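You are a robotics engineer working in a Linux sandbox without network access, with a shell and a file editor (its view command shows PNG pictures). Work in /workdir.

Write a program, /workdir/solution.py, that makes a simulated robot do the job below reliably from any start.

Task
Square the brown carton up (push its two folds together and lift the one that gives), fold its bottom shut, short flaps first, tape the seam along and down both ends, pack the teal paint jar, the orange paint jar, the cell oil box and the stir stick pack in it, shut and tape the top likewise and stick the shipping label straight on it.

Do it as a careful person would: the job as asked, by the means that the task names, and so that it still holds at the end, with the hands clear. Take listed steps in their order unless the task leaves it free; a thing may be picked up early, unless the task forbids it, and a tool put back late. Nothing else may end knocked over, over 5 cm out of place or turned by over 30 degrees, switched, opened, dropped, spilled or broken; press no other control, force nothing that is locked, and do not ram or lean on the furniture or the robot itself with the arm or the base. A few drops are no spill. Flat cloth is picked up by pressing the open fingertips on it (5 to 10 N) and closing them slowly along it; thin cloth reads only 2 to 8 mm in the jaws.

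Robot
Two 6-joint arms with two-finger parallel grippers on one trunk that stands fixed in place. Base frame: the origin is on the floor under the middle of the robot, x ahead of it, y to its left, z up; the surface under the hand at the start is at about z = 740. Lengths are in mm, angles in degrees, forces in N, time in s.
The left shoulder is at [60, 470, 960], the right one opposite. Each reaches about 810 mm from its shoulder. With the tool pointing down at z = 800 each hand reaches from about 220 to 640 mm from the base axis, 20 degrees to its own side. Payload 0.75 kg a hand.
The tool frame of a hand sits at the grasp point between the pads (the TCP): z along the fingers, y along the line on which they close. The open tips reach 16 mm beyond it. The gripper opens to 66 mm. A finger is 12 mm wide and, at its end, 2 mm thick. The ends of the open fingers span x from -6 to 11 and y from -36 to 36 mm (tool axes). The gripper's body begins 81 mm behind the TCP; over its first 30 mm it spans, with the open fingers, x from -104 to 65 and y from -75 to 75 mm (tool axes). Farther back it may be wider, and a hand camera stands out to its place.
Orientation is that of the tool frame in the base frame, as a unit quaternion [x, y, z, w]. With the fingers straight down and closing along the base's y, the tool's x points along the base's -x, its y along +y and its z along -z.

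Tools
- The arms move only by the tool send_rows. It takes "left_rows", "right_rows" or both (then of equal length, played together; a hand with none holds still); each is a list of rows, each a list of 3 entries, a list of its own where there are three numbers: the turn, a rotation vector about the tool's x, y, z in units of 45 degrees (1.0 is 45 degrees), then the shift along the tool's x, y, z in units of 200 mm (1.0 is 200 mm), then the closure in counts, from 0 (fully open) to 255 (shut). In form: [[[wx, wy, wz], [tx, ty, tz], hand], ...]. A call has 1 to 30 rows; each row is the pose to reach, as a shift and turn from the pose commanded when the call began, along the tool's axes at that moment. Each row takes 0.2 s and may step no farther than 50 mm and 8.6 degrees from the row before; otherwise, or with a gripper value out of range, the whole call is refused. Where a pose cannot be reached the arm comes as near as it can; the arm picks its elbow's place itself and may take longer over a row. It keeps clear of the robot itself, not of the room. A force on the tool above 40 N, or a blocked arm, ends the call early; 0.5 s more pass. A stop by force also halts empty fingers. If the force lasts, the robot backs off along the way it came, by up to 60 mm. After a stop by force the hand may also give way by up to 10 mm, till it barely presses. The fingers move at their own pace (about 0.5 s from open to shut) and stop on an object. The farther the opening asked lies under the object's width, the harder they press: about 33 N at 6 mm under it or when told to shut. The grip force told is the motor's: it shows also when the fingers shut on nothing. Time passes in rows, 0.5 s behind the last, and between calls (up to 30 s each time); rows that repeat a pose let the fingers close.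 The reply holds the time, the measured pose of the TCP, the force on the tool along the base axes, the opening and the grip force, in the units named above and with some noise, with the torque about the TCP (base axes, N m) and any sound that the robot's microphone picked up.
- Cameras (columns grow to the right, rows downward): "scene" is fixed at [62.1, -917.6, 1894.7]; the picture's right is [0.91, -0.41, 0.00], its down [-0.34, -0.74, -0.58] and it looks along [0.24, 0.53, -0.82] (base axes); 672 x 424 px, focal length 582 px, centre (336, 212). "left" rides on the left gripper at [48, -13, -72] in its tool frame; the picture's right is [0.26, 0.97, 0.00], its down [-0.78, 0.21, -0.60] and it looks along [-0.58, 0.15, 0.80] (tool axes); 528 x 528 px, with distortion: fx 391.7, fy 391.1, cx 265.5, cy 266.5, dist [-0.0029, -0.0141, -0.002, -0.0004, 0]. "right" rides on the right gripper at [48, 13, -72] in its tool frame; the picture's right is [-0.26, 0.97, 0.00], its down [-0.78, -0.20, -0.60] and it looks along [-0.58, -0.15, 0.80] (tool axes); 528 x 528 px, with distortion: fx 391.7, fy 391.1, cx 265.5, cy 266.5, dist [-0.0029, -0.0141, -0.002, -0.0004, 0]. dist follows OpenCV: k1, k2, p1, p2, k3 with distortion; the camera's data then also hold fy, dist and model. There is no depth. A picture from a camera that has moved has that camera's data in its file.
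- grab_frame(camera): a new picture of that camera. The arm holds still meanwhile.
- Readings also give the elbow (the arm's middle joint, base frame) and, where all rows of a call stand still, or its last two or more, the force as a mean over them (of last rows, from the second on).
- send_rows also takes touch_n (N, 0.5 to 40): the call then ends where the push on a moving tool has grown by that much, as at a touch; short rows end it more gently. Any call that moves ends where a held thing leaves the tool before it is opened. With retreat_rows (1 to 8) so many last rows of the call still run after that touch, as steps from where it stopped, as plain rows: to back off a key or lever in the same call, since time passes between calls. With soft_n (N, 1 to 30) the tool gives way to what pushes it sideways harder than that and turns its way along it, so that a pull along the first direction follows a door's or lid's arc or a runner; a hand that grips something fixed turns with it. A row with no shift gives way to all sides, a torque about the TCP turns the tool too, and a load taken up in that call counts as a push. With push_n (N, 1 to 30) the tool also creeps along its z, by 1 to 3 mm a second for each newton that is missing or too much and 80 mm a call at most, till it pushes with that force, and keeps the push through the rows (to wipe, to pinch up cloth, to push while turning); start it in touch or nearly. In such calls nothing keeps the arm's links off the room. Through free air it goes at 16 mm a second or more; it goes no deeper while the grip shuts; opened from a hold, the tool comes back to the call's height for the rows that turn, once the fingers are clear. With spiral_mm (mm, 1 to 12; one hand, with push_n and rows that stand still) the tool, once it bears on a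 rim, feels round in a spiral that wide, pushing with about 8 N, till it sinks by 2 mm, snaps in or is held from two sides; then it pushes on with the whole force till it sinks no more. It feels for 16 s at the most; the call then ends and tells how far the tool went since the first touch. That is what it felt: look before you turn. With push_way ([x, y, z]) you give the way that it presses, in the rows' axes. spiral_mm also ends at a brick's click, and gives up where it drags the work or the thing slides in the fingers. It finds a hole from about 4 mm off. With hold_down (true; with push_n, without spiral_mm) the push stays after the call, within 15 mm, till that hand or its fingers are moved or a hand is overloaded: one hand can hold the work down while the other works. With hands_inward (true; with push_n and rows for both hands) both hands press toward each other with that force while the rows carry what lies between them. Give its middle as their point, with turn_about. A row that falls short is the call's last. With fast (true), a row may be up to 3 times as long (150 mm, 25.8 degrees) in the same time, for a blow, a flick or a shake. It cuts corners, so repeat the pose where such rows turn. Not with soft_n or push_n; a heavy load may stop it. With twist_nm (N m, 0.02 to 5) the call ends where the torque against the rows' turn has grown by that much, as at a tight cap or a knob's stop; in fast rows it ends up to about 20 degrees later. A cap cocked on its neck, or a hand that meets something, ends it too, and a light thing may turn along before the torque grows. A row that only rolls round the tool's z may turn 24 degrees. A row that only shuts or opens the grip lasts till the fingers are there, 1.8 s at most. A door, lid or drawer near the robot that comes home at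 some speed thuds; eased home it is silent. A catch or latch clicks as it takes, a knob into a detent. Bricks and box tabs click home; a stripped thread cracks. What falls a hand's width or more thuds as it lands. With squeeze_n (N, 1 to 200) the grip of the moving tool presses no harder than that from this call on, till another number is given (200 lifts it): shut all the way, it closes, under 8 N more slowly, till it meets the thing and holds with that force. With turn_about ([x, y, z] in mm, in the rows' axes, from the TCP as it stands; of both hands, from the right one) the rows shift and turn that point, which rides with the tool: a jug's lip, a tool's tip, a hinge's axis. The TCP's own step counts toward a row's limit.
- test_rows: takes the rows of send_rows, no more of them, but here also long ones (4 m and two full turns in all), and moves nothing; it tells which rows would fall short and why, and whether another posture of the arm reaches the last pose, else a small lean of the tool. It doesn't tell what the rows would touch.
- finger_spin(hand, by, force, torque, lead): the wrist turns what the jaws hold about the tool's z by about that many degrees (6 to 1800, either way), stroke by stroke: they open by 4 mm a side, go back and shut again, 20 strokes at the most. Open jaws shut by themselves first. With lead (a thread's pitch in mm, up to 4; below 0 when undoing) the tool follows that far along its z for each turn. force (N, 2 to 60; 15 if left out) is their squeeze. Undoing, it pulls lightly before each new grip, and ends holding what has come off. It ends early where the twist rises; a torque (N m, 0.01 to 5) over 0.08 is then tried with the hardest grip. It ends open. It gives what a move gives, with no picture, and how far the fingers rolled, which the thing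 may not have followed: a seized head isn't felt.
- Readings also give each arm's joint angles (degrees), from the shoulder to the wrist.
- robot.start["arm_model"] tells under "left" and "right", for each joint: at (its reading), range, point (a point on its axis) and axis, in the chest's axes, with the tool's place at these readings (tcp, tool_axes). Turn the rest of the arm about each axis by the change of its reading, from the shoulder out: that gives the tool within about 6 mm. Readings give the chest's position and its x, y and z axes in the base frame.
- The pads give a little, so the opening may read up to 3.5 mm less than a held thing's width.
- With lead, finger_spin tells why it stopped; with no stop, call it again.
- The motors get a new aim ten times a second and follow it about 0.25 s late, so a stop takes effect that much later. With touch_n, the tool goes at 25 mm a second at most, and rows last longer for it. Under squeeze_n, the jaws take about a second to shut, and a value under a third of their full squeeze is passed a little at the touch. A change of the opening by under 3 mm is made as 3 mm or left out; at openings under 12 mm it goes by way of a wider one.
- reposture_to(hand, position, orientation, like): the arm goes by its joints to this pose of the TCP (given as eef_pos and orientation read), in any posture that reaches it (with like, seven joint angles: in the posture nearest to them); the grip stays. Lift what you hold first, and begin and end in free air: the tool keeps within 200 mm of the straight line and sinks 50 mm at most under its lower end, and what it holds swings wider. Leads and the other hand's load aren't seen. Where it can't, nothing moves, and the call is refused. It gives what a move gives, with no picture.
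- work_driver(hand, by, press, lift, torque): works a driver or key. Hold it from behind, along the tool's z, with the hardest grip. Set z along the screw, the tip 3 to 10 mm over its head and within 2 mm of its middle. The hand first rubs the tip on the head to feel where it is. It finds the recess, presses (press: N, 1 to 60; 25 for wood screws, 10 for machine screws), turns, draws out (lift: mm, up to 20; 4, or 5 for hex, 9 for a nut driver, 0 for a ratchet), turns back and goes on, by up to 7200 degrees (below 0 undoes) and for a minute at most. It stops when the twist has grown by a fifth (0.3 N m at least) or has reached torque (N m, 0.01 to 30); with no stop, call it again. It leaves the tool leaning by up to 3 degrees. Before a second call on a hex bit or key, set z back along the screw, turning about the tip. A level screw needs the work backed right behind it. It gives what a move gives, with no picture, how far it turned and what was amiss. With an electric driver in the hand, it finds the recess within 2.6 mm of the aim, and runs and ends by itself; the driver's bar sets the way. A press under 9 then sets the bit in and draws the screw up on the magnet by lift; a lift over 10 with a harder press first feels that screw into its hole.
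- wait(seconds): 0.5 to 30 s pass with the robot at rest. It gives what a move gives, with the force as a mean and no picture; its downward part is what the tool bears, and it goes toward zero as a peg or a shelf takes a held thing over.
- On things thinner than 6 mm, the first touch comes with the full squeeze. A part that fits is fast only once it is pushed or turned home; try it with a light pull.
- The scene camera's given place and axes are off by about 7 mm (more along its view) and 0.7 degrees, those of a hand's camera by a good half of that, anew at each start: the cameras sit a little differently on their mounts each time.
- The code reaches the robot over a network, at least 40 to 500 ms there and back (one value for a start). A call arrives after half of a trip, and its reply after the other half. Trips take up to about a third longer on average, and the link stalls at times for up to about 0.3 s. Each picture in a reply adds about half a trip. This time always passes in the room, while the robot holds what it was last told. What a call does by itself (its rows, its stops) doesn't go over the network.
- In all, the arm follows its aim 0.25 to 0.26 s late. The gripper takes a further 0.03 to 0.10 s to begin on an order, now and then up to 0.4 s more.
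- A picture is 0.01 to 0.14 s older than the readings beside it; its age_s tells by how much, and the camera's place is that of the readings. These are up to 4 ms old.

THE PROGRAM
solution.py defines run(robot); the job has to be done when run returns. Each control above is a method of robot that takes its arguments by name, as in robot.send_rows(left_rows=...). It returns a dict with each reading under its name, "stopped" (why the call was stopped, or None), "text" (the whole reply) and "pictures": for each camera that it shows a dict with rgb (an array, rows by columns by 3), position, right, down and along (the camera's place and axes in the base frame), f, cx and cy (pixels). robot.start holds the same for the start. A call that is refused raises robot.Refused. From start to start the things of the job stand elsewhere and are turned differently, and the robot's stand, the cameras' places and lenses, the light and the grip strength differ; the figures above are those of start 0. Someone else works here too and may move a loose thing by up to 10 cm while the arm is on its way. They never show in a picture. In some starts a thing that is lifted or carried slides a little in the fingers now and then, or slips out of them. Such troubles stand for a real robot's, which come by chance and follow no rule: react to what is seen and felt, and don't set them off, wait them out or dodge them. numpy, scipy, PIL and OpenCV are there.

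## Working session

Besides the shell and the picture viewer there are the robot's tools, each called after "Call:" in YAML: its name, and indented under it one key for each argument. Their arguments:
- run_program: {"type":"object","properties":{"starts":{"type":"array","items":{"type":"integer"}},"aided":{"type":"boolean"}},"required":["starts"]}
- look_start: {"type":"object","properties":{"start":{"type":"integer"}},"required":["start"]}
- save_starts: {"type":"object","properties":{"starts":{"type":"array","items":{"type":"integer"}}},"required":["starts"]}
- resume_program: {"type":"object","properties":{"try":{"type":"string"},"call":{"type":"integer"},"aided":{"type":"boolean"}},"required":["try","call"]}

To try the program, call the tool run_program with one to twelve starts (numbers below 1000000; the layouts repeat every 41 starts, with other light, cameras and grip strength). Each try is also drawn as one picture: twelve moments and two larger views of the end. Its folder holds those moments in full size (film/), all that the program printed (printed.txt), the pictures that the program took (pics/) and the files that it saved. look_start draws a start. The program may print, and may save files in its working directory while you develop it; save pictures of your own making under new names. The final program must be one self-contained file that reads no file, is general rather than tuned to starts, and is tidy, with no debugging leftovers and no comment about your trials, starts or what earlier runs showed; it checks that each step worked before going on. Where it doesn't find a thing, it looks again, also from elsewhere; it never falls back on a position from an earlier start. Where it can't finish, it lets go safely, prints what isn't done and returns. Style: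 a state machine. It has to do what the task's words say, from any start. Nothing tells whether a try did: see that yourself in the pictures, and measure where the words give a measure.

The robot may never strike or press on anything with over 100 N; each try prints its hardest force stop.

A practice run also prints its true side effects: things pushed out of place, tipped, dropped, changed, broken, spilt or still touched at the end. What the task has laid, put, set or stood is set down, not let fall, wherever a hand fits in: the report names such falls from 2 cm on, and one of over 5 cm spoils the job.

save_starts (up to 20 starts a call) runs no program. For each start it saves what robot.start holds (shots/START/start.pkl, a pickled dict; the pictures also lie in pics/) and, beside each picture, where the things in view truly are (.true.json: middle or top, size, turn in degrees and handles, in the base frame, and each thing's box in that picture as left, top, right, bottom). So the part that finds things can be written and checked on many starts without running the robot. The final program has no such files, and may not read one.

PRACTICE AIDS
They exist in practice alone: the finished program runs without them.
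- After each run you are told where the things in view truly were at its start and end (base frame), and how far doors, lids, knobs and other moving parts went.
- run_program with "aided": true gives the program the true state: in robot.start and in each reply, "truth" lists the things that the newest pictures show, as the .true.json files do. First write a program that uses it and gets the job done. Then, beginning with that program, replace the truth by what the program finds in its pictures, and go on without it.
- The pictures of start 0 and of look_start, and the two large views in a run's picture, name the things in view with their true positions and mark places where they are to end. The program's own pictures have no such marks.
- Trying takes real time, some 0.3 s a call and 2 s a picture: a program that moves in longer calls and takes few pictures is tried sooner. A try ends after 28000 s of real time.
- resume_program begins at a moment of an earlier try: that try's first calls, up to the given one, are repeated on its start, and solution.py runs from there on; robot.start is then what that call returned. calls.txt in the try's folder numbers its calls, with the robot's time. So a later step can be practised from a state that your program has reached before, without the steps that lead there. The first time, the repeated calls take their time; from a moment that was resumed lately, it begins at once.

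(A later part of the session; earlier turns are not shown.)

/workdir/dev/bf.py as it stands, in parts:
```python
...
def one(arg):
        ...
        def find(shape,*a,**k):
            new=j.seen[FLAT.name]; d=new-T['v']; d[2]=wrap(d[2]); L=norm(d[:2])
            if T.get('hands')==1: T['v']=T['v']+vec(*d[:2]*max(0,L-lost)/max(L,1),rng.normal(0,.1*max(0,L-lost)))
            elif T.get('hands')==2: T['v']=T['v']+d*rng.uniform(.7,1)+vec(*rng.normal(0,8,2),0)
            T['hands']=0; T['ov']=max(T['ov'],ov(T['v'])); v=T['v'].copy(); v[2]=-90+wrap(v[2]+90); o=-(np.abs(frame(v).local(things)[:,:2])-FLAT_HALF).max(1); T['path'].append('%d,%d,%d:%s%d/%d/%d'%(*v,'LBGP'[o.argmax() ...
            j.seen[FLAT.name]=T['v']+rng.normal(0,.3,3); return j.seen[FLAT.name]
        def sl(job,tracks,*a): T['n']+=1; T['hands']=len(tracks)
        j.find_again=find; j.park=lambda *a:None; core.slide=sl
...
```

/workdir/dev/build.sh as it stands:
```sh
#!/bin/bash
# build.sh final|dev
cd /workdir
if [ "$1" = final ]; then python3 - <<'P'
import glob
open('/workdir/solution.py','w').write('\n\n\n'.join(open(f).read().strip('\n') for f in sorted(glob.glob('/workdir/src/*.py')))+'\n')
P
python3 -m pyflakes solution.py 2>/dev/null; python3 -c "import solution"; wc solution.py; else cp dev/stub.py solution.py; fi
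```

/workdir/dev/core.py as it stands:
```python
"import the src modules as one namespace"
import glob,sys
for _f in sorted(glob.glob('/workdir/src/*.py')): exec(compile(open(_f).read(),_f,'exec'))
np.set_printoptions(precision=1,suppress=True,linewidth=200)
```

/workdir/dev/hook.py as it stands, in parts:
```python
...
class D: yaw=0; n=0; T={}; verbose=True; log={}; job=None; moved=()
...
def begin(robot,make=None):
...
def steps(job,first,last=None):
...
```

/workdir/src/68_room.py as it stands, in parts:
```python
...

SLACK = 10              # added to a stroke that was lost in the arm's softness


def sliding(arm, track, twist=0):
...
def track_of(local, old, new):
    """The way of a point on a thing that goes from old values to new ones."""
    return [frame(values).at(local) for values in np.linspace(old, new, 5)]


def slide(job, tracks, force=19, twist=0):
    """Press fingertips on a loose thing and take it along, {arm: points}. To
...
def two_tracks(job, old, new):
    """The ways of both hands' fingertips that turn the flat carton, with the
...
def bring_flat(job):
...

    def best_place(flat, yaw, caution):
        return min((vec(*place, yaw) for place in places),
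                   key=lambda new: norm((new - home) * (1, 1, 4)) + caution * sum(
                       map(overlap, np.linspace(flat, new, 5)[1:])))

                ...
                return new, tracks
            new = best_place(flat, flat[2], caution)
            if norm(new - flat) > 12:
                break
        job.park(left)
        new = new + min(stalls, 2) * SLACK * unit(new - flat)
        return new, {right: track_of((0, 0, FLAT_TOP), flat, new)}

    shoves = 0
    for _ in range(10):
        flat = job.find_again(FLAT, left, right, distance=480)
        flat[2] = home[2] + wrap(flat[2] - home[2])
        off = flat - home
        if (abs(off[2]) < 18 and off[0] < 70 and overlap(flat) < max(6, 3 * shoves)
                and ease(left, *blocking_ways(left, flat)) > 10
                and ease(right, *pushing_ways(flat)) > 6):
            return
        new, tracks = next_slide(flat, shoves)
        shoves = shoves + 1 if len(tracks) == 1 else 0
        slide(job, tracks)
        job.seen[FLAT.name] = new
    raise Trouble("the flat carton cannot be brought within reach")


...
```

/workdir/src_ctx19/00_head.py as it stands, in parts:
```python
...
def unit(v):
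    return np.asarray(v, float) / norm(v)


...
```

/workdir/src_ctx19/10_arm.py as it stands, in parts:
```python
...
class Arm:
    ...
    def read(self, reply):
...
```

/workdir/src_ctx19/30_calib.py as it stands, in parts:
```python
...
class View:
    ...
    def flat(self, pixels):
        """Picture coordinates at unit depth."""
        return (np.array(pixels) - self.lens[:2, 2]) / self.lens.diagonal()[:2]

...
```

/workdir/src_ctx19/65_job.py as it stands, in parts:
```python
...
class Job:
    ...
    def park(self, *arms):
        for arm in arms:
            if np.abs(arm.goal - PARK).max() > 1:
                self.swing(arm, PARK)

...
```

Call:
run_program:
  starts: [362,239]
  aided: true

```text
start 362: the program ran to its end; ended at 444 s after 211 calls; force stops 0; side effects: order board was pushed out of place; picture: runs/153_start362/film.png
truly, at the start (base frame, mm): brown carton middle [413.0, -319.0, 742.0], turned -101.0 degrees; teal paint jar middle [440.0, -33.0, 769.0], turned -87.0 degrees; brown carton inside top [369.0, -310.0, 818.0], turned -101.0 degrees; orange paint jar middle [444.0, -132.0, 769.0], turned -87.0 degrees; cell oil box middle [339.0, -22.0, 766.0], turned -87.0 degrees; stir stick pack middle [344.0, -125.0, 761.0], turned -87.0 degrees; shipping label middle [558.0, -95.0, 815.0], turned -98.0 degrees; brown carton back bottom flap middle [297.0, -449.0, 751.0], turned to 0.0 degrees (shut 90.0, open 0.0); brown carton back wall middle [385.0, -466.0, 751.0], turned to 178.0 degrees (shut 90.0, open 0.0); brown carton front bottom flap middle [326.0, -302.0, 742.0], turned to 0.0 degrees (shut 90.0, open 0.0); brown carton left bottom flap middle [335.0, -273.0, 748.0], turned to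 0.0 degrees (shut 90.0, open 0.0); brown carton left wall middle [418.0, -289.0, 748.0], turned to 2.0 degrees (shut 90.0, open 0.0); brown carton back top flap middle [472.0, -483.0, 751.0], turned to 0.0 degrees (shut 90.0, open 0.0); brown carton front top flap middle [500.0, -336.0, 742.0], turned to 0.0 degrees (shut 90.0, open 0.0); brown carton left top flap middle [502.0, -305.0, 748.0], turned to 0.0 degrees (shut 90.0, open 0.0); order board middle [387.0, -85.0, 744.0], turned -87.0 degrees
truly, at the end (base frame, mm): brown carton middle [388.0, -311.0, 742.0], turned -81.0 degrees; teal paint jar middle [447.0, 196.0, 769.0], turned -89.0 degrees; brown carton inside top [344.0, -318.0, 818.0], turned -81.0 degrees; orange paint jar middle [450.0, 96.0, 769.0], turned -89.0 degrees; stir stick pack middle [350.0, 106.0, 761.0], turned -88.0 degrees; shipping label middle [558.0, -95.0, 815.0], turned -98.0 degrees; brown carton left bottom flap middle [300.0, -294.0, 748.0], turned to 0.0 degrees (shut 90.0, open 0.0); brown carton left wall middle [384.0, -282.0, 748.0], turned to 2.0 degrees (shut 90.0, open 0.0); brown carton front bottom flap middle [300.0, -325.0, 742.0], turned to 0.0 degrees (shut 90.0, open 0.0); brown carton back bottom flap middle [323.0, -473.0, 751.0], turned to 0.0 degrees (shut 90.0, open 0.0); brown carton left top flap middle [468.0, -269.0, 748.0], turned to 0.0 degrees (shut 90.0, open 0.0); order board middle [393.0, 143.0, 744.0], turned -88.0 degrees; brown carton front top flap middle [476.0, -298.0, 742.0], turned to 0.0 degrees (shut 90.0, open 0.0); brown carton back wall middle [411.0, -459.0, 751.0], turned to 178.0 degrees (shut 90.0, open 0.0); label feeder middle [584.0, -98.0, 777.0], turned -98.0 degrees
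truly, parts that move: brown carton back bottom flap turns from 90 (shut) to 0 (open) degrees: 0 at the start, 0 to 0 on the way, 0 at the end; brown carton back wall turns from 90 (shut) to 0 (open) degrees: 178 at the start, 178 to 178 on the way, 178 at the end; brown carton front bottom flap turns from 90 (shut) to 0 (open) degrees: 0 at the start, 0 to 0 on the way, 0 at the end; brown carton left bottom flap turns from 90 (shut) to 0 (open) degrees: 0 at the start, 0 to 0 on the way, 0 at the end; brown carton left wall turns from 90 (shut) to 0 (open) degrees: 2 at the start, 2 to 2 on the way, 2 at the end; brown carton back top flap turns from 90 (shut) to 0 (open) degrees: 0 at the start, 0 to 0 on the way, 0 at the end; brown carton front top flap turns from 90 (shut) to 0 (open) degrees: 0 at the start, 0 to 0 on the way, 0 at the end; brown carton left top flap turns from 90 (shut) to 0 (open) degrees: 0 at the start, 0 to 0 on the way, 0 at the end

start 239: the program ran to its end; ended at 416 s after 211 calls; force stops 0; side effects: order board was pushed out of place; picture: runs/153_start239/film.png
truly, at the start (base frame, mm): brown carton middle [413.0, -319.0, 742.0], turned -101.0 degrees; teal paint jar middle [440.0, -33.0, 769.0], turned -87.0 degrees; brown carton inside top [369.0, -310.0, 818.0], turned -101.0 degrees; orange paint jar middle [444.0, -132.0, 769.0], turned -87.0 degrees; cell oil box middle [339.0, -22.0, 766.0], turned -87.0 degrees; stir stick pack middle [344.0, -125.0, 761.0], turned -87.0 degrees; shipping label middle [558.0, -95.0, 815.0], turned -98.0 degrees; order board middle [387.0, -85.0, 744.0], turned -87.0 degrees; brown carton back wall middle [385.0, -466.0, 751.0], turned to 178.0 degrees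 (shut 90.0, open 0.0); brown carton back bottom flap middle [297.0, -449.0, 751.0], turned to 0.0 degrees (shut 90.0, open 0.0); brown carton back top flap middle [472.0, -483.0, 751.0], turned to 0.0 degrees (shut 90.0, open 0.0); brown carton right bottom flap middle [295.0, -480.0, 744.0], turned to -0.0 degrees (shut 90.0, open 0.0); brown carton left wall middle [418.0, -289.0, 748.0], turned to 2.0 degrees (shut 90.0, open 0.0); brown carton front bottom flap middle [326.0, -302.0, 742.0], turned to 0.0 degrees (shut 90.0, open 0.0); brown carton left bottom flap middle [335.0, -273.0, 748.0], turned to 0.0 degrees (shut 90.0, open 0.0); brown carton front top flap middle [500.0, -336.0, 742.0], turned to 0.0 degrees (shut 90.0, open 0.0)
truly, at the end (base frame, mm): brown carton middle [378.0, -308.0, 742.0], turned -79.0 degrees; teal paint jar middle [450.0, 192.0, 769.0], turned -92.0 degrees; brown carton inside top [334.0, -316.0, 818.0], turned -79.0 degrees; orange paint jar middle [446.0, 89.0, 769.0], turned -91.0 degrees; cell oil box middle [346.0, 211.0, 766.0], turned -90.0 degrees; stir stick pack middle [347.0, 103.0, 761.0], turned -91.0 degrees; shipping label middle [558.0, -95.0, 815.0], turned -98.0 degrees; brown carton left bottom flap middle [289.0, -294.0, 748.0], turned to 0.0 degrees (shut 90.0, open 0.0); brown carton left wall middle [372.0, -278.0, 748.0], turned to 2.0 degrees (shut 90.0, open 0.0); brown carton front bottom flap middle [290.0, -325.0, 742.0], turned to 0.0 degrees (shut 90.0, open 0.0); brown carton left top flap middle [455.0, -262.0, 748.0], turned to 0.0 degrees (shut 90.0, open 0.0); brown carton back bottom flap middle [319.0, -472.0, 751.0], turned to 0.0 degrees (shut 90.0, open 0.0); brown carton front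 top flap middle [465.0, -291.0, 742.0], turned to 0.0 degrees (shut 90.0, open 0.0); order board middle [392.0, 140.0, 744.0], turned -91.0 degrees; brown carton back wall middle [406.0, -455.0, 751.0], turned to 178.0 degrees (shut 90.0, open 0.0); label feeder middle [584.0, -98.0, 777.0], turned -98.0 degrees
truly, parts that move: brown carton back wall turns from 90 (shut) to 0 (open) degrees: 178 at the start, 178 to 178 on the way, 178 at the end; brown carton back bottom flap turns from 90 (shut) to 0 (open) degrees: 0 at the start, 0 to 0 on the way, 0 at the end; brown carton back top flap turns from 90 (shut) to 0 (open) degrees: 0 at the start, 0 to 0 on the way, 0 at the end; brown carton right bottom flap turns from 90 (shut) to 0 (open) degrees: -0 at the start, -0 to -0 on the way, -0 at the end; brown carton left wall turns from 90 (shut) to 0 (open) degrees: 2 at the start, 2 to 2 on the way, 2 at the end; brown carton front bottom flap turns from 90 (shut) to 0 (open) degrees: 0 at the start, 0 to 0 on the way, 0 at the end; brown carton left bottom flap turns from 90 (shut) to 0 (open) degrees: 0 at the start, 0 to 0 on the way, 0 at the end; brown carton front top flap turns from 90 (shut) to 0 (open) degrees: 0 at the start, 0 to 0 on the way, 0 at the end
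```

```bash
cd /workdir && grep -h "asked" runs/153_*/log.txt; sed -n '/== bring/,$p' runs/153_start362/log.txt | cut -c1-110 | head -32
```

```text
! asked [-15 50 10] got [-11 45 9]
! asked [0 0 -12] got [1 3 -1]
! asked [0 0 12] got [3 1 4]
! asked [0 -40 10] got [0 -39 9]
! asked [-15 50 10] got [-10 46 8]
! asked [0 0 -12] got [5 1 -1]
! asked [0 0 12] got [4 0 4]
! asked [0 -40 10] got [3 -41 9]
== bring carton @151
#154 l [255 -123 978] e[1 1 1] F[-4 12 -3] g66 W2
#156 r [194 -399 1064] e[0 -1 -1] F[4 2 2] g66 W2
  loc #158 flat c q92 [397 -387 -100] d[2 -1 1] 
#159 l [374 466 1111] e[-1 -2 -2] F[6 0 3] g66 W2
#160 r [396 -387 853] e[-1 0 1] F[-6 -2 2] g66 W2
#161 r [396 -387 764] e[-2 0 0] F[0 1 4] g66 W2
#162 r [393 -388 753] e[-4 -1 1] F[-5 -1 25] g66 W2
#163 r [393 -388 753] e[-4 -1 1] F[-3 -4 26] g66 W2
#164 r [382 -337 753] e[0 1 1] F[-2 -10 16] g66 W2
#165 r [382 -337 753] e[-1 1 1] F[-3 -1 17] g66 W2
#166 r [381 -336 852] e[-1 1 0] F[0 -1 -6] g66 W2
#167 l [237 -74 978] e[0 0 1] F[-2 11 -2] g66 W2
#169 r [182 -378 1064] e[1 0 -1] F[3 3 3] g66 W2
  loc #171 flat c q91 [387 -341 -93] d[2 -1 0] 
! asked [-15 50 10] got [-10 46 8]
#172 l [375 466 1111] e[0 -2 -2] F[7 -1 4] g66 W2
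#173 r [385 -341 852] e[-2 1 0] F[-6 -2 1] g66 W2
#174 r [386 -341 764] e[-1 0 0] F[2 1 4] g66 W2
#175 r [384 -342 753] e[-3 -1 1] F[-3 0 26] g66 W2
#176 r [384 -342 753] e[-3 -1 1] F[-5 1 23] g66 W2
#177 r [385 -344 753] e[-2 -3 1] F[-10 -2 25] g66 W2
#178 r [385 -344 753] e[-3 -3 1] F[-2 -3 24] g65 W2
#179 r [385 -342 852] e[-2 0 0] F[0 0 -6] g66 W2
#180 l [241 -78 979] e[0 -1 2] F[-2 6 1] g66 W2
#182 r [187 -379 1063] e[1 0 -2] F[4 2 4] g66 W2
  loc #184 flat c q88 [392 -340 -94] d[1 -1 0] 
! asked [0 0 -12] got [5 1 -1]
#185 l [375 466 1110] e[0 -1 -3] F[7 0 4] g66 W2
#186 r [391 -340 852] e[-1 0 0] F[-8 -3 0] g66 W2
#187 r [391 -341 764] e[-1 -1 0] F[1 1 4] g66 W2
#188 r [389 -341 753] e[-3 -2 1] F[-1 -1 22] g66 W2
```

```bash
cd /workdir && python - <<'E'
p='src/68_room.py'; s=open(p).read()
s=s.replace('''SLACK = 10              # added to a stroke that was lost in the arm's softness
''','''SLACK = 10              # added to a stroke that was lost in the arm's softness
STEERING = .22          # degrees that one hand can turn the flat carton in a mm
''')
a=s.index('    def best_place(flat, yaw, caution):'); b=s.index('    shoves = 0\n')
s=s[:a]+'''    def best_place(flat, steering, caution):
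        def arrival(place):
            most = min(45, steering * norm(place - flat[:2]))
            return vec(*place, np.clip(home[2], flat[2] - most, flat[2] + most))

        return min(map(arrival, places),
                   key=lambda new: norm((new - home) * (1, 1, 4)) + caution * sum(
                       map(overlap, np.linspace(flat, new, 5)[1:])))

    def next_slide(flat, shoves):
        """Turn it if both hands reach, else steer it with one. If that makes
        no room to spare, it may brush past its neighbours."""
        stalls = max(shoves - 1, 0)
        for caution in vec(3, 1.5, .8, .4) / 2 ** stalls:
            new = best_place(flat, 45, caution)
            tracks = abs(new[2] - flat[2]) > 5 and two_tracks(job, flat, new)
            if tracks:
                return new, tracks, 0
            new = best_place(flat, STEERING, caution)
            if norm(new - flat) > 12:
                break
        job.park(left)
        new = new + min(stalls, 2) * SLACK * unit(new - flat)
        return new, {right: track_of((0, 0, FLAT_TOP), flat, new)}, new[2] - flat[2]

'''+s[b:]
s=s.replace('''        new, tracks = next_slide(flat, shoves)
        shoves = shoves + 1 if len(tracks) == 1 else 0
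        slide(job, tracks)
''','''        new, tracks, twist = next_slide(flat, shoves)
        shoves = shoves + 1 if len(tracks) == 1 else 0
        slide(job, tracks, twist=twist)
''')
open(p,'w').write(s)
p='dev/bf.py'; s=open(p).read()
s=s.replace("rng.normal(0,.1*max(0,L-lost)))","d[2]*max(0,L-lost)/max(L,1)*rng.uniform(.6,1)+rng.normal(0,.04*max(0,L-lost)))")
s=s.replace("def sl(job,tracks,*a):","def sl(job,tracks,*a,**k):")
open(p,'w').write(s)
E
cd dev; time timeout 570 python bf.py 4 | tr '\n' ';'
```

```text
0 n[1, 1, 1, 2] ov6;1 n[0, 0, 0, 0] ov0;2 n[1, 1, 1, 2] ov7;3 n[1, 1, 1, 1] ov0;4 n[1, 1, 1, 1] ov0;5 n[1, 1, 1, 2] ov23;6 n[1, 1, 1, 1] ov0;7 n[0, 0, 0, 0] ov0;8 n[0, 0, 0, 0] ov0;9 n[1, 1, 1, 2] ov15;10 n[1, 1, 1, 1] ov0;11 n[0, 0, 0, 0] ov0;12 n[0, 0, 0, 2] ov0;13 n[1, 1, 1, 1] ov0;14 n[0, 0, 0, 0] ov0;15 n[0, 0, 0, 0] ov0;16 n[1, 1, 1, 1] ov0;17 n[1, 1, 1, 1] ov0;18 n[1, 1, 1, 1] ov0;19 n[1, 1, 1, 2] ov24;20 n[1, 1, 1, 1] ov2;21 n[1, 1, 1, 1] ov6;22 n[1, 1, 1, 2] ov2;23 n[1, 1, 1, 1] ov0;24 n[1, 2, 2, 2] ov32;25 n[2, 1, 1, 1] ov1;26 n[1, 1, 1, 2] ov0;27 n[2, 1, 1, 2] ov23;28 n[0, 0, 0, 0] ov0;29 n[0, 0, 0, 0] ov0;30 n[2, 1, 1, 1] ov6;31 n[1, 1, 1, 2] ov7;32 n[1, 1, 1, 1] ov0;33 n[3, 3, 3, 3] ov13;34 n[2, 1, 2, 2] ov24;35 n[1, 1, 1, 1] ov0;36 n[1, 1, 1, 1] ov0;37 n[1, 1, 1, 1] ov0;38 n[1, 1, 1, 1] ov0;39 n[1, 1, 1, 2] ov0;40 n[1, 1, 1, 1] ov3;
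real	0m31.180s
user	1m0.836s
sys	0m0.076s
```

```bash
cd /workdir/dev; V=1 timeout 570 python bf.py 10 24 33 34 27 5 17 31 | cut -c1-230; cat > exp.py <<'E'
from hook import *
FIRST=None; LAST='square up'
def run(robot):
    j=begin(robot); D.top=True; D.tries=5
    steps(j,FIRST or getattr(j,'state','calibrate'),LAST)
E
cd ..; dev/build.sh dev; cd dev; (timeout 400 python dry2.py > dry.out 2>&1; grep FAIL dry.out | cut -c1-500)
```

```text
33 0 27 x351 511,-270,1:L-33/-1/-1 431,-198,-23:L-13/-1/0 407,-233,-56:P-8/1/29 360,-215,-84:P-16/23/38
24 1 13 x357 422,-366,-54:P-15/-1/20 349,-236,-78:P6/17/42 353,-220,-89:L-10/22/35
24 2 21 x355 421,-371,-54:P-17/-1/20 351,-243,-79:P4/18/42 358,-227,-88:L-4/21/36
33 1 13 x350 512,-266,1:L-33/-1/-1 436,-203,-15:L-16/-1/-1 408,-232,-57:P-8/7/30 363,-228,-82:P-17/22/40
24 3 8 x358 429,-379,-54:P-19/-1/18 346,-231,-62:P31/-1/38 348,-242,-86:P-12/21/37
33 2 21 x350 511,-272,1:L-33/-1/-1 440,-209,-15:L-14/-1/-1 416,-210,-56:P-16/8/29 372,-220,-81:P-20/22/41
24 5 6 x356 417,-374,-54:P-12/-1/20 344,-230,-64:P32/-1/39 357,-238,-89:L0/19/36 346,-229,-90:L-12/21/34
33 3 8 x351 519,-280,1:L-33/-1/-1 431,-200,-6:L13/-1/-1 418,-225,-46:P-7/-1/22 377,-224,-80:P-24/22/40
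24 6 32 x350 425,-362,-54:P-14/-1/20 365,-252,-70:P7/4/39 343,-222,-89:P-17/23/33
33 4 21 x354 508,-270,1:L-33/-1/-1 430,-194,-20:L-7/-1/-1 404,-191,-62:P-11/5/33 355,-226,-86:P-19/22/37
24 8 28 x352 414,-374,-54:P-9/-1/21 350,-250,-65:P23/-1/38 347,-226,-84:P-4/23/38
33 5 6 x350 508,-275,1:L-33/-1/-1 429,-199,-6:L11/-1/-1 426,-238,-51:P-17/8/24 365,-224,-79:P-8/19/40
24 9 24 x352 417,-368,-54:P-14/-1/20 348,-246,-77:P7/14/41 358,-223,-89:L0/21/35 358,-223,-89:L0/21/35 358,-223,-89:L0/21/35 351,-224,-89:L-7/22/35
24 n[1, 2, 2, 2, 1, 3, 2, 1, 2, 5] ov33
33 6 32 x350 515,-263,1:L-33/-1/-1 448,-201,-10:L-11/-1/-1 403,-251,-55:P-6/-1/29 358,-218,-84:P-14/23/38
34 0 27 x352 398,-392,-101:G-35/-1/35 348,-279,-99:L6/9/22 341,-246,-92:P-8/19/31
33 7 13 x350 511,-269,1:L-33/-1/-1 434,-203,-21:P-17/-1/-1 413,-215,-58:P-14/9/30 335,-226,-89:P-9/23/32
34 2 21 x350 399,-394,-101:G-35/-1/35 343,-274,-97:P2/12/28 353,-230,-90:L-14/21/34
33 8 28 x350 504,-275,1:L-33/-1/-1 430,-200,-7:L7/-1/-1 420,-214,-41:P-3/-1/19 373,-221,-82:L-21/22/41
34 3 8 x352 406,-402,-101:G-35/-1/37 340,-261,-70:P24/-1/40 355,-232,-87:P-22/21/37
33 9 24 x350 508,-269,1:L-33/-1/-1 443,-211,-13:L-17/-1/-1 418,-193,-56:L-11/8/28 352,-221,-87:P-18/23/36
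33 n[3, 3, 3, 3, 3, 3, 3, 3, 3, 3] ov13
34 5 6 x350 395,-397,-101:P-32/-1/35 337,-260,-84:P1/19/37 348,-231,-88:L-18/21/35
27 0 27 x355 375,-431,-77:P-13/-1/12 358,-251,-95:L3/15/32 336,-238,-91:P-5/21/31
34 7 13 x350 398,-390,-101:G-35/-1/35 340,-266,-95:P0/15/29 348,-226,-90:L-18/21/34
27 3 8 x355 383,-441,-77:P-18/-1/12 356,-232,-60:P23/-1/37 346,-229,-86:P-10/22/37
34 9 24 x350 395,-391,-101:P-35/-1/34 344,-277,-99:L5/10/18 356,-225,-90:L-7/21/34
34 n[2, 1, 2, 2, 1, 2, 1, 2, 1, 2] ov24
27 5 6 x353 372,-436,-77:P-8/-1/12 353,-231,-71:P16/-1/39 354,-238,-89:L-4/20/35
27 6 32 x350 379,-423,-77:P-18/-1/12 354,-256,-76:P7/15/40 343,-222,-89:P-17/23/33
5 3 8 x358 503,-391,-59:L-19/-1/11 363,-230,-57:P23/-1/35 363,-241,-85:P-25/20/39
27 8 28 x350 368,-436,-77:P-4/-1/12 352,-253,-74:P9/6/39 345,-226,-86:P-8/22/36
27 n[2, 1, 1, 2, 1, 2, 2, 1, 2, 1] ov23
5 5 6 x356 492,-386,-59:L-19/-1/14 360,-229,-64:P19/-1/38 372,-238,-89:L-2/18/37
5 6 32 x350 499,-374,-59:L-19/-1/13 372,-247,-71:P1/11/39 343,-222,-89:P-17/23/33
5 8 28 x352 488,-386,-59:L-19/-1/14 371,-246,-66:P11/-1/38 352,-225,-84:P-10/23/38
5 n[1, 1, 1, 2, 1, 2, 2, 1, 2, 1] ov23
17 9 24 x350 414,-309,-112:P-28/-1/25 364,-244,-104:P0/8/18 357,-223,-90:L-25/21/34
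17 n[1, 1, 1, 1, 1, 1, 1, 1, 1, 2] ov0
31 3 8 x370 385,-420,-96:P-40/-1/39 370,-232,-65:P7/-1/38 361,-229,-86:P-26/21/37
31 n[1, 1, 1, 2, 1, 1, 1, 1, 1, 1] ov7
27 x354 c583 p168  FAIL stick label: Trouble('the right arm cannot follow its path') [('78', 124), ('78', 101), ('20', 121)]
```

```bash
cd /workdir; cat src/78_label.py; grep "^27 " dev/dry.out
```

```text
# ---------------------------------------------------------------- the label

LABEL_LINE = 32         # beside the seam, on the far flap
PINCH = 48              # from the label's middle to where it is pinched
TWIST = -2.7            # the turn that the slanted pinch gives it

# Which hand takes the label and which one helps, how far the fingers point off
# the label's length, and a place for the carton that suits both hands.
Pinch = namedtuple("Pinch", "arm helper off place")


def peeling(job, pinch):
    """The way to the end that stands out from the feeder, and up with it."""
    label = frame(job.seen[LABEL.name], LABEL_HEIGHT)
    bite = label.then(Pose(vec(-PINCH, 0, 1),
                           aim(pinch.off, 22 + pinch.off / 10, -90)))
    return [bite.backed(8).shifted(label.R @ (-back, 0, up)) for back, up in (
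        (35, 60), (30, 0), (0, 0), (10, 25), (30, 115))]


def laying(box, pinch):
    """The way that lets the label's free end touch the carton first and then
    lays the rest down taut."""
    side, off = pinch.arm.side, pinch.off
    return [Pose(box.at(side * (slack - PINCH), LABEL_LINE, h),
                 rot_z(azimuth(side * box.along) - TWIST) @ rot_y(20)
                 @ rot_x(-lean * off) @ aim(off, 0, -90)).backed(8)
            for slack, h, lean in ((15, 85, 0), (15, 50, 0), (8, 35, .05),
                                   (3, 21, .13), (0, 8, .2))]


def tacking(box, pinch):
    """The helper's options to come down on the label's free end."""
    point = box.at(41 * pinch.arm.side, LABEL_LINE + 18, 0)
    az = azimuth(point - pinch.helper.shoulder)
    return [[press.backed(50).raised(50), press.raised(15), press]
            for dip in (80, 65, 40, 33) for press in [tips_at(point, aim(az, dip))]]


def best_pinch(job, places):
    """The pinch with the most margin, for pairs of a hand and a carton's place."""
    def merit(pinch):
        box = pinch.place
        poses = peeling(job, pinch) + laying(box, pinch)
        return min(ease(pinch.arm, poses), ease(pinch.helper, *tacking(box, pinch)),
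                   8, box.block.clearance(poses[1].at(BODY_POINTS)) / 4)

    return max((Pinch(arm, helper, off, place) for arm, place in places
                for helper in job.rig.arms if helper is not arm
                for off in (-20, -30, -10, -40)), key=merit)


def label_places(job):
    x = job.spot[0]
    return ([(job.left, Box(x, y, SEAM, ON_BOTTOM)) for y in (-160, -220)]
            + [(job.right, Box(max(x - 40, 350), y, SEAM - 5, ON_BOTTOM))
               for y in (-275, -290)])


def take_label(job, pinch):
    rig, arm = job.rig, pinch.arm
    job.find_again(LABEL, arm, distance=300)
    poses = peeling(job, pinch)
    require(job.box.block.clearance(poses[1].at(BODY_POINTS)) > 5,
            "the carton is in the way of the label")
    arm.grip = closure(24)
    job.enter(arm, poses + laying(job.box, pinch))
    above = arm.goal
    job.confirm(LABEL, arm, None, within=8)
    rig.reach(arm, poses[1], mm=15)
    rig.go(arm, poses[2], mm=8, relax=False)
    job.grasp(arm, above)
    rig.go(arm, poses[3], mm=5)
    rig.go(arm, poses[4], mm=10)
    rig.reach(arm, laying(job.box, pinch)[0], mm=20)
    require(fit(LABEL, job.seen[LABEL.name], [rig.look()], 8, 99).quality < .6,
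            "the label has stayed on its feeder")


def lay_label(job, pinch):
    """Lay the label down. It clings to the lower finger, so the helper holds it
    on the carton while that finger is drawn out."""
    rig, arm, helper = job.rig, pinch.arm, pinch.helper
    try:
        job.confirm_box()
    except Trouble:
        job.find_box(helper)
        rig.reach(arm, laying(job.box, pinch)[0], mm=20)
    box = job.box
    tack, posture = choose(helper, tacking(box, pinch))
    rig.go(arm, laying(box, pinch)[1:], mm=5, relax=False)
    del job.taken[arm]
    helper.grip = SHUT
    job.swing(helper, posture)
    rig.go(helper, tack[1], mm=20)
    rig.go(helper, tack[2], mm=5, push={helper: -9 * UP})
    rig.grip(arm, closure(10))
    clear = arm.target.shifted(-26 * arm.side * box.along + 3 * UP)
    rig.go(arm, [clear, clear.backed(30).raised(50)], mm=8)
    rig.go(helper, tack[1::-1], mm=15)
    job.park(arm)


def find_label(job):
    """The pose of the label on the carton."""
    job.park(job.left)
    job.find_box(job.right)
    box = job.box
    guess = *box.at(0, LABEL_LINE, 0)[:2], box.seam
    label = frame(job.locate(STUCK, guess, job.right, distance=300), box.top - TABLE)
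    require(box.block.clearance(label.p - 20 * UP) < -15,
            "the label is not on the carton")
    return label


def stick_label(job):
    planned = best_pinch(job, label_places(job))
    place_box(job, planned.place, 16, 12)
    pinch = best_pinch(job, [(planned.arm, job.box)])
    job.park(pinch.helper)
    take_label(job, pinch)
    lay_label(job, pinch)


def press_label(job):
    """Press the label on from end to end, and see that it is straight."""
    rig, right = job.rig, job.right
    label = frame(job.seen[STUCK.name], job.box.top - TABLE)
    right.grip = closure(40)
    for pose in job.enter(right, *[
            [label.then(tips_at(vec(s, 0, 14), aim(0, 88, roll)))
             for s in range(-48, 49, 16)] for roll in (0, 180)]):
        rig.go(right, pose, mm=12)
        rig.go(right, pose.raised(-14), mm=5, push={right: -10 * UP})
        rig.go(right, pose, mm=8)
    rig.go(right, right.target.raised(50))
    require(abs(wrap(azimuth(find_label(job).R[:, 0]) - job.box.seam)) < 8,
            "the label is not straight")
27 x354 c583 p168  FAIL stick label: Trouble('the right arm cannot follow its path') [('78', 124), ('78', 101), ('20', 121)]
```

Call:
run_program:
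  starts: [362,229,232,238,333]
  aided: true

```text
start 362: the program ran to its end; ended at 584 s after 278 calls; force stops 5, the hardest at 47 N; side effects: order board was pushed out of place; picture: runs/154_start362/film.png
truly, at the start (base frame, mm): brown carton middle [413.0, -319.0, 742.0], turned -101.0 degrees; teal paint jar middle [440.0, -33.0, 769.0], turned -87.0 degrees; brown carton inside top [369.0, -310.0, 818.0], turned -101.0 degrees; orange paint jar middle [444.0, -132.0, 769.0], turned -87.0 degrees; cell oil box middle [339.0, -22.0, 766.0], turned -87.0 degrees; stir stick pack middle [344.0, -125.0, 761.0], turned -87.0 degrees; shipping label middle [558.0, -95.0, 815.0], turned -98.0 degrees; brown carton back bottom flap middle [297.0, -449.0, 751.0], turned to 0.0 degrees (shut 90.0, open 0.0); brown carton back wall middle [385.0, -466.0, 751.0], turned to 178.0 degrees (shut 90.0, open 0.0); brown carton front bottom flap middle [326.0, -302.0, 742.0], turned to 0.0 degrees (shut 90.0, open 0.0); brown carton left bottom flap middle [335.0, -273.0, 748.0], turned to 0.0 degrees (shut 90.0, open 0.0); brown carton left wall middle [418.0, -289.0, 748.0], turned to 2.0 degrees (shut 90.0, open 0.0); brown carton back top flap middle [472.0, -483.0, 751.0], turned to 0.0 degrees (shut 90.0, open 0.0); brown carton front top flap middle [500.0, -336.0, 742.0], turned to 0.0 degrees (shut 90.0, open 0.0); brown carton left top flap middle [502.0, -305.0, 748.0], turned to 0.0 degrees (shut 90.0, open 0.0); order board middle [387.0, -85.0, 744.0], turned -87.0 degrees
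truly, at the end (base frame, mm): brown carton middle [379.0, -194.0, 742.0], turned -115.0 degrees; teal paint jar middle [448.0, 196.0, 769.0], turned -89.0 degrees; brown carton inside top [339.0, -174.0, 818.0], turned -115.0 degrees; orange paint jar middle [450.0, 96.0, 769.0], turned -89.0 degrees; cell oil box middle [347.0, 209.0, 766.0], turned -88.0 degrees; stir stick pack middle [350.0, 106.0, 761.0], turned -88.0 degrees; shipping label middle [559.0, -94.0, 815.0], turned -98.0 degrees; brown carton back top flap middle [395.0, -367.0, 751.0], turned to 0.0 degrees (shut 90.0, open 0.0); brown carton right wall middle [302.0, -356.0, 744.0], turned to 2.0 degrees (shut 90.0, open 0.0); brown carton back wall middle [315.0, -329.0, 751.0], turned to 178.0 degrees (shut 90.0, open 0.0); brown carton back bottom flap middle [234.0, -291.0, 751.0], turned to 0.0 degrees (shut 90.0, open 0.0); red tape gun middle [458.0, -717.0, 777.0], turned -5.0 degrees
truly, parts that move: brown carton back bottom flap turns from 90 (shut) to 0 (open) degrees: 0 at the start, 0 to 0 on the way, 0 at the end; brown carton back wall turns from 90 (shut) to 0 (open) degrees: 178 at the start, 178 to 178 on the way, 178 at the end; brown carton front bottom flap turns from 90 (shut) to 0 (open) degrees: 0 at the start, 0 to 0.1 on the way, 0 at the end; brown carton left bottom flap turns from 90 (shut) to 0 (open) degrees: 0 at the start, 0 to 0.4 on the way, 0.4 at the end; brown carton left wall turns from 90 (shut) to 0 (open) degrees: 2 at the start, 2 to 2 on the way, 2 at the end; brown carton back top flap turns from 90 (shut) to 0 (open) degrees: 0 at the start, 0 to 0 on the way, 0 at the end; brown carton front top flap turns from 90 (shut) to 0 (open) degrees: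 0 at the start, 0 to 0.7 on the way, 0.3 at the end; brown carton left top flap turns from 90 (shut) to 0 (open) degrees: 0 at the start, -0.6 to 0.4 on the way, -0.3 at the end

start 229: the program ran to its end; ended at 362 s after 194 calls; force stops 0; side effects: order board was pushed out of place; picture: runs/154_start229/film.png
truly, at the start (base frame, mm): teal paint jar middle [311.0, 23.0, 769.0], turned 81.0 degrees; brown carton inside top [341.0, -335.0, 818.0], turned -54.0 degrees; orange paint jar middle [327.0, 121.0, 769.0], turned 81.0 degrees; cell oil box middle [407.0, -8.0, 766.0], turned 81.0 degrees; stir stick pack middle [424.0, 94.0, 761.0], turned 81.0 degrees; shipping label middle [552.0, -142.0, 815.0], turned -98.0 degrees; order board middle [373.0, 63.0, 744.0], turned 81.0 degrees; brown carton back wall middle [465.0, -429.0, 751.0], turned to 178.0 degrees (shut 90.0, open 0.0); brown carton back bottom flap middle [394.0, -482.0, 751.0], turned to 0.0 degrees (shut 90.0, open 0.0); brown carton right bottom flap middle [415.0, -504.0, 744.0], turned to -0.0 degrees (shut 90.0, open 0.0); brown carton back top flap middle [537.0, -377.0, 751.0], turned to 0.0 degrees (shut 90.0, open 0.0); brown carton front bottom flap middle [305.0, -361.0, 742.0], turned to 0.0 degrees (shut 90.0, open 0.0); brown carton left wall middle [359.0, -284.0, 748.0], turned to 2.0 degrees (shut 90.0, open 0.0); brown carton left bottom flap middle [291.0, -334.0, 748.0], turned to 0.0 degrees (shut 90.0, open 0.0); brown carton left top flap middle [428.0, -234.0, 748.0], turned to 0.0 degrees (shut 90.0, open 0.0); brown carton front top flap middle [449.0, -256.0, 742.0], turned to 0.0 degrees (shut 90.0, open 0.0)
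truly, at the end (base frame, mm): brown carton middle [341.0, -149.0, 742.0], turned -89.0 degrees; teal paint jar middle [312.0, 115.0, 769.0], turned 79.0 degrees; orange paint jar middle [328.0, 215.0, 769.0], turned 76.0 degrees; cell oil box middle [407.0, 80.0, 766.0], turned 79.0 degrees; stir stick pack middle [427.0, 181.0, 761.0], turned 79.0 degrees; shipping label middle [552.0, -142.0, 815.0], turned -98.0 degrees; brown carton back bottom flap middle [253.0, -192.0, 890.0], turned to 0.0 degrees (shut 90.0, open 0.0); brown carton left bottom flap middle [254.0, -65.0, 816.0], turned to 0.0 degrees (shut 90.0, open 0.0); brown carton back wall middle [341.0, -191.0, 890.0], turned to 106.0 degrees (shut 90.0, open 0.0); brown carton right bottom flap middle [258.0, -278.0, 815.0], turned to -0.0 degrees (shut 90.0, open 0.0); brown carton left wall middle [339.0, -63.0, 816.0], turned to 74.0 degrees (shut 90.0, open 0.0); brown carton right wall middle [343.0, -277.0, 815.0], turned to 74.0 degrees (shut 90.0, open 0.0); brown carton back top flap middle [430.0, -189.0, 890.0], turned to 0.0 degrees (shut 90.0, open 0.0); brown carton left top flap middle [424.0, -62.0, 816.0], turned to 0.0 degrees (shut 90.0, open 0.0); order board middle [376.0, 151.0, 744.0], turned 79.0 degrees; brown carton right top flap middle [428.0, -275.0, 815.0], turned to -0.0 degrees (shut 90.0, open 0.0)
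truly, parts that move: brown carton back wall turns from 90 (shut) to 0 (open) degrees: 178 at the start, 45 to 178 on the way, 106 at the end; brown carton back bottom flap turns from 90 (shut) to 0 (open) degrees: 0 at the start, 0 to 0 on the way, 0 at the end; brown carton right bottom flap turns from 90 (shut) to 0 (open) degrees: -0 at the start, -0 to -0 on the way, -0 at the end; brown carton back top flap turns from 90 (shut) to 0 (open) degrees: 0 at the start, 0 to 0 on the way, 0 at the end; brown carton front bottom flap turns from 90 (shut) to 0 (open) degrees: 0 at the start, 0 to 0.2 on the way, 0.2 at the end; brown carton left wall turns from 90 (shut) to 0 (open) degrees: 2 at the start, 2 to 135 on the way, 74 at the end; brown carton left bottom flap turns from 90 (shut) to 0 (open) degrees: 0 at the start, 0 to 0 on the way, 0 at the end; brown carton left top flap turns from 90 (shut) to 0 (open) degrees: 0 at the start, 0 to 0 on the way, 0 at the end

start 232: the program ran to its end; ended at 399 s after 218 calls; force stops 0; side effects: order board was pushed out of place; picture: runs/154_start232/film.png
truly, at the start (base frame, mm): teal paint jar middle [431.0, 28.0, 769.0], turned -88.0 degrees; brown carton inside top [315.0, -368.0, 818.0], turned -77.0 degrees; orange paint jar middle [435.0, -72.0, 769.0], turned -88.0 degrees; cell oil box middle [331.0, 39.0, 766.0], turned -88.0 degrees; stir stick pack middle [335.0, -64.0, 761.0], turned -88.0 degrees; shipping label middle [553.0, -119.0, 815.0], turned -98.0 degrees; order board middle [378.0, -24.0, 744.0], turned -88.0 degrees; brown carton back wall middle [391.0, -505.0, 751.0], turned to 178.0 degrees (shut 90.0, open 0.0); brown carton back bottom flap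 middle [304.0, -524.0, 751.0], turned to 0.0 degrees (shut 90.0, open 0.0); brown carton right wall middle [398.0, -535.0, 744.0], turned to 2.0 degrees (shut 90.0, open 0.0); brown carton right bottom flap middle [315.0, -553.0, 744.0], turned to -0.0 degrees (shut 90.0, open 0.0); brown carton back top flap middle [478.0, -486.0, 751.0], turned to 0.0 degrees (shut 90.0, open 0.0); brown carton left wall middle [352.0, -329.0, 748.0], turned to 2.0 degrees (shut 90.0, open 0.0); brown carton front bottom flap middle [272.0, -378.0, 742.0], turned to 0.0 degrees (shut 90.0, open 0.0); brown carton left bottom flap middle [269.0, -348.0, 748.0], turned to 0.0 degrees (shut 90.0, open 0.0); brown carton right top flap middle [480.0, -516.0, 744.0], turned to -0.0 degrees (shut 90.0, open 0.0)
truly, at the end (base frame, mm): brown carton middle [345.0, -149.0, 742.0], turned -91.0 degrees; teal paint jar middle [438.0, 200.0, 769.0], turned -90.0 degrees; orange paint jar middle [437.0, 100.0, 769.0], turned -90.0 degrees; cell oil box middle [338.0, 215.0, 766.0], turned -90.0 degrees; stir stick pack middle [338.0, 112.0, 761.0], turned -90.0 degrees; shipping label middle [553.0, -119.0, 815.0], turned -98.0 degrees; brown carton back bottom flap middle [256.0, -193.0, 888.0], turned to 0.0 degrees (shut 90.0, open 0.0); brown carton back wall middle [345.0, -194.0, 888.0], turned to 107.6 degrees (shut 90.0, open 0.0); brown carton left bottom flap middle [261.0, -64.0, 816.0], turned to 0.0 degrees (shut 90.0, open 0.0); brown carton right bottom flap middle [258.0, -277.0, 814.0], turned to -0.0 degrees (shut 90.0, open 0.0); brown carton left wall middle [346.0, -65.0, 816.0], turned to 72.4 degrees (shut 90.0, open 0.0); brown carton right wall middle [343.0,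 -278.0, 815.0], turned to 72.4 degrees (shut 90.0, open 0.0); brown carton back top flap middle [433.0, -195.0, 888.0], turned to 0.0 degrees (shut 90.0, open 0.0); brown carton left top flap middle [431.0, -66.0, 816.0], turned to 0.0 degrees (shut 90.0, open 0.0); order board middle [382.0, 149.0, 744.0], turned -90.0 degrees; brown carton right top flap middle [428.0, -280.0, 814.0], turned to -0.0 degrees (shut 90.0, open 0.0)
truly, parts that move: brown carton back wall turns from 90 (shut) to 0 (open) degrees: 178 at the start, 45 to 178 on the way, 107.6 at the end; brown carton back bottom flap turns from 90 (shut) to 0 (open) degrees: 0 at the start, 0 to 0 on the way, 0 at the end; brown carton right wall turns from 90 (shut) to 0 (open) degrees: 2 at the start, 2 to 135 on the way, 72.4 at the end; brown carton right bottom flap turns from 90 (shut) to 0 (open) degrees: -0 at the start, -0 to -0 on the way, -0 at the end; brown carton back top flap turns from 90 (shut) to 0 (open) degrees: 0 at the start, 0 to 0 on the way, 0 at the end; brown carton left wall turns from 90 (shut) to 0 (open) degrees: 2 at the start, 2 to 135 on the way, 72.4 at the end; brown carton front bottom flap turns from 90 (shut) to 0 (open) degrees: 0 at the start, 0 to 0.7 on the way, 0.7 at the end; brown carton left bottom flap turns from 90 (shut) to 0 (open) degrees: 0 at the start, 0 to 0 on the way, 0 at the end

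start 238: the program ran to its end; ended at 381 s after 205 calls; force stops 0; side effects: order board was pushed out of place; picture: runs/154_start238/film.png
truly, at the start (base frame, mm): brown carton middle [436.0, -271.0, 742.0], turned 1.0 degrees; teal paint jar middle [302.0, 136.0, 769.0], turned 14.0 degrees; brown carton inside top [437.0, -315.0, 818.0], turned 1.0 degrees; orange paint jar middle [399.0, 160.0, 769.0], turned 14.0 degrees; cell oil box middle [312.0, 36.0, 766.0], turned 14.0 degrees; stir stick pack middle [412.0, 60.0, 761.0], turned 14.0 degrees; shipping label middle [579.0, -34.0, 815.0], turned -101.0 degrees; order board middle [364.0, 95.0, 744.0], turned 14.0 degrees; brown carton left wall middle [406.0, -271.0, 748.0], turned to 2.0 degrees (shut 90.0, open 0.0); brown carton left top flap middle [405.0, -186.0, 748.0], turned to 0.0 degrees (shut 90.0, open 0.0); brown carton left bottom flap middle [407.0, -356.0, 748.0], turned to 0.0 degrees (shut 90.0, open 0.0); brown carton front top flap middle [435.0, -182.0, 742.0], turned to 0.0 degrees (shut 90.0, open 0.0); brown carton front bottom flap middle [437.0, -360.0, 742.0], turned to 0.0 degrees (shut 90.0, open 0.0); label feeder middle [604.0, -39.0, 777.0], turned -101.0 degrees; rumpled yellow t-shirt middle [607.0, 183.0, 776.0], its own corners (two of the hem, then the upper outer ends) [[607.0, 263.0, 742.0], [618.0, 191.0, 742.0], [514.0, 136.0, 741.0], [690.0, 238.0, 741.0]], the middle of its top edge [594.0, 101.0, 745.0], 19% lying open; brown carton back wall middle [586.0, -269.0, 751.0], turned to 178.0 degrees (shut 90.0, open 0.0)
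truly, at the end (base frame, mm): brown carton middle [354.0, -151.0, 742.0], turned -87.0 degrees; teal paint jar middle [305.0, 188.0, 769.0], turned 14.0 degrees; orange paint jar middle [402.0, 212.0, 769.0], turned 14.0 degrees; cell oil box middle [314.0, 88.0, 766.0], turned 14.0 degrees; stir stick pack middle [414.0, 112.0, 761.0], turned 14.0 degrees; shipping label middle [579.0, -34.0, 815.0], turned -101.0 degrees; brown carton back bottom flap middle [268.0, -197.0, 890.0], turned to 0.0 degrees (shut 90.0, open 0.0); brown carton left bottom flap middle [264.0, -70.0, 816.0], turned to 0.0 degrees (shut 90.0, open 0.0); brown carton back wall middle [356.0, -192.0, 890.0], turned to 105.9 degrees (shut 90.0, open 0.0); brown carton left wall middle [349.0, -65.0, 816.0], turned to 74.1 degrees (shut 90.0, open 0.0); brown carton right bottom flap middle [276.0, -283.0, 815.0], turned to -0.0 degrees (shut 90.0, open 0.0); brown carton right wall middle [361.0, -278.0, 815.0], turned to 74.1 degrees (shut 90.0, open 0.0); brown carton back top flap middle [445.0, -187.0, 890.0], turned to 0.0 degrees (shut 90.0, open 0.0); brown carton left top flap middle [434.0, -60.0, 816.0], turned to 0.0 degrees (shut 90.0, open 0.0); order board middle [366.0, 146.0, 744.0], turned 14.0 degrees; brown carton right top flap middle [446.0, -273.0, 815.0], turned to -0.0 degrees (shut 90.0, open 0.0)
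truly, parts that move: brown carton left wall turns from 90 (shut) to 0 (open) degrees: 2 at the start, 2 to 135 on the way, 74.1 at the end; brown carton left top flap turns from 90 (shut) to 0 (open) degrees: 0 at the start, 0 to 0 on the way, 0 at the end; brown carton left bottom flap turns from 90 (shut) to 0 (open) degrees: 0 at the start, 0 to 0 on the way, 0 at the end; brown carton front top flap turns from 90 (shut) to 0 (open) degrees: 0 at the start, 0 to 0 on the way, 0 at the end; brown carton front bottom flap turns from 90 (shut) to 0 (open) degrees: 0 at the start, 0 to 0.2 on the way, 0.2 at the end; brown carton back wall turns from 90 (shut) to 0 (open) degrees: 178 at the start, 45 to 178 on the way, 105.9 at the end; brown carton back top flap turns from 90 (shut) to 0 (open) degrees: 0 at the start, 0 to 0 on the way, 0 at the end; brown carton back bottom flap turns from 90 (shut) to 0 (open) degrees: 0 at the start, 0 to 0 on the way, 0 at the end

start 333: the program ran to its end; ended at 362 s after 179 calls; force stops 0; side effects: order board was pushed out of place; picture: runs/154_start333/film.png
truly, at the start (base frame, mm): brown carton middle [457.0, -317.0, 742.0], turned -59.0 degrees; teal paint jar middle [445.0, 121.0, 769.0], turned -96.0 degrees; brown carton inside top [419.0, -340.0, 818.0], turned -59.0 degrees; orange paint jar middle [434.0, 21.0, 769.0], turned -96.0 degrees; cell oil box middle [347.0, 146.0, 766.0], turned -96.0 degrees; stir stick pack middle [336.0, 44.0, 761.0], turned -96.0 degrees; shipping label middle [564.0, -69.0, 815.0], turned -80.0 degrees; order board middle [385.0, 77.0, 744.0], turned -96.0 degrees; brown carton left bottom flap middle [369.0, -335.0, 748.0], turned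 to 0.0 degrees (shut 90.0, open 0.0); brown carton front bottom flap middle [381.0, -362.0, 742.0], turned to 0.0 degrees (shut 90.0, open 0.0); brown carton left wall middle [441.0, -291.0, 748.0], turned to 2.0 degrees (shut 90.0, open 0.0); brown carton back bottom flap middle [458.0, -491.0, 751.0], turned to 0.0 degrees (shut 90.0, open 0.0); brown carton back wall middle [534.0, -445.0, 751.0], turned to 178.0 degrees (shut 90.0, open 0.0); brown carton left top flap middle [514.0, -247.0, 748.0], turned to 0.0 degrees (shut 90.0, open 0.0); brown carton right bottom flap middle [477.0, -515.0, 744.0], turned to -0.0 degrees (shut 90.0, open 0.0); brown carton front top flap middle [533.0, -271.0, 742.0], turned to 0.0 degrees (shut 90.0, open 0.0)
truly, at the end (base frame, mm): brown carton middle [355.0, -168.0, 742.0], turned -81.0 degrees; teal paint jar middle [449.0, 189.0, 769.0], turned -98.0 degrees; orange paint jar middle [436.0, 90.0, 769.0], turned -98.0 degrees; cell oil box middle [352.0, 217.0, 766.0], turned -97.0 degrees; stir stick pack middle [339.0, 115.0, 761.0], turned -97.0 degrees; shipping label middle [564.0, -69.0, 815.0], turned -80.0 degrees; brown carton back bottom flap middle [272.0, -213.0, 892.0], turned to 0.0 degrees (shut 90.0, open 0.0); brown carton left bottom flap middle [257.0, -91.0, 817.0], turned to 0.0 degrees (shut 90.0, open 0.0); brown carton back wall middle [360.0, -199.0, 892.0], turned to 102.5 degrees (shut 90.0, open 0.0); brown carton left wall middle [341.0, -78.0, 817.0], turned to 77.5 degrees (shut 90.0, open 0.0); brown carton right bottom flap middle [290.0, -302.0, 816.0], turned to -0.0 degrees (shut 90.0, open 0.0); brown carton left top flap middle [425.0, -65.0, 817.0], turned to 0.0 degrees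 (shut 90.0, open 0.0); brown carton right wall middle [374.0, -289.0, 817.0], turned to 77.5 degrees (shut 90.0, open 0.0); brown carton back top flap middle [448.0, -186.0, 892.0], turned to 0.0 degrees (shut 90.0, open 0.0); order board middle [388.0, 146.0, 744.0], turned -97.0 degrees; brown carton front bottom flap middle [268.0, -181.0, 742.0], turned to 0.1 degrees (shut 90.0, open 0.0)
truly, parts that move: brown carton left bottom flap turns from 90 (shut) to 0 (open) degrees: 0 at the start, 0 to 0 on the way, 0 at the end; brown carton front bottom flap turns from 90 (shut) to 0 (open) degrees: 0 at the start, 0 to 0.1 on the way, 0.1 at the end; brown carton left wall turns from 90 (shut) to 0 (open) degrees: 2 at the start, 2 to 135 on the way, 77.5 at the end; brown carton back bottom flap turns from 90 (shut) to 0 (open) degrees: 0 at the start, 0 to 0 on the way, 0 at the end; brown carton back wall turns from 90 (shut) to 0 (open) degrees: 178 at the start, 45 to 178 on the way, 102.5 at the end; brown carton left top flap turns from 90 (shut) to 0 (open) degrees: 0 at the start, 0 to 0 on the way, 0 at the end; brown carton right bottom flap turns from 90 (shut) to 0 (open) degrees: -0 at the start, -0 to -0 on the way, -0 at the end; brown carton front top flap turns from 90 (shut) to 0 (open) degrees: 0 at the start, 0 to 0 on the way, 0 at the end
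```

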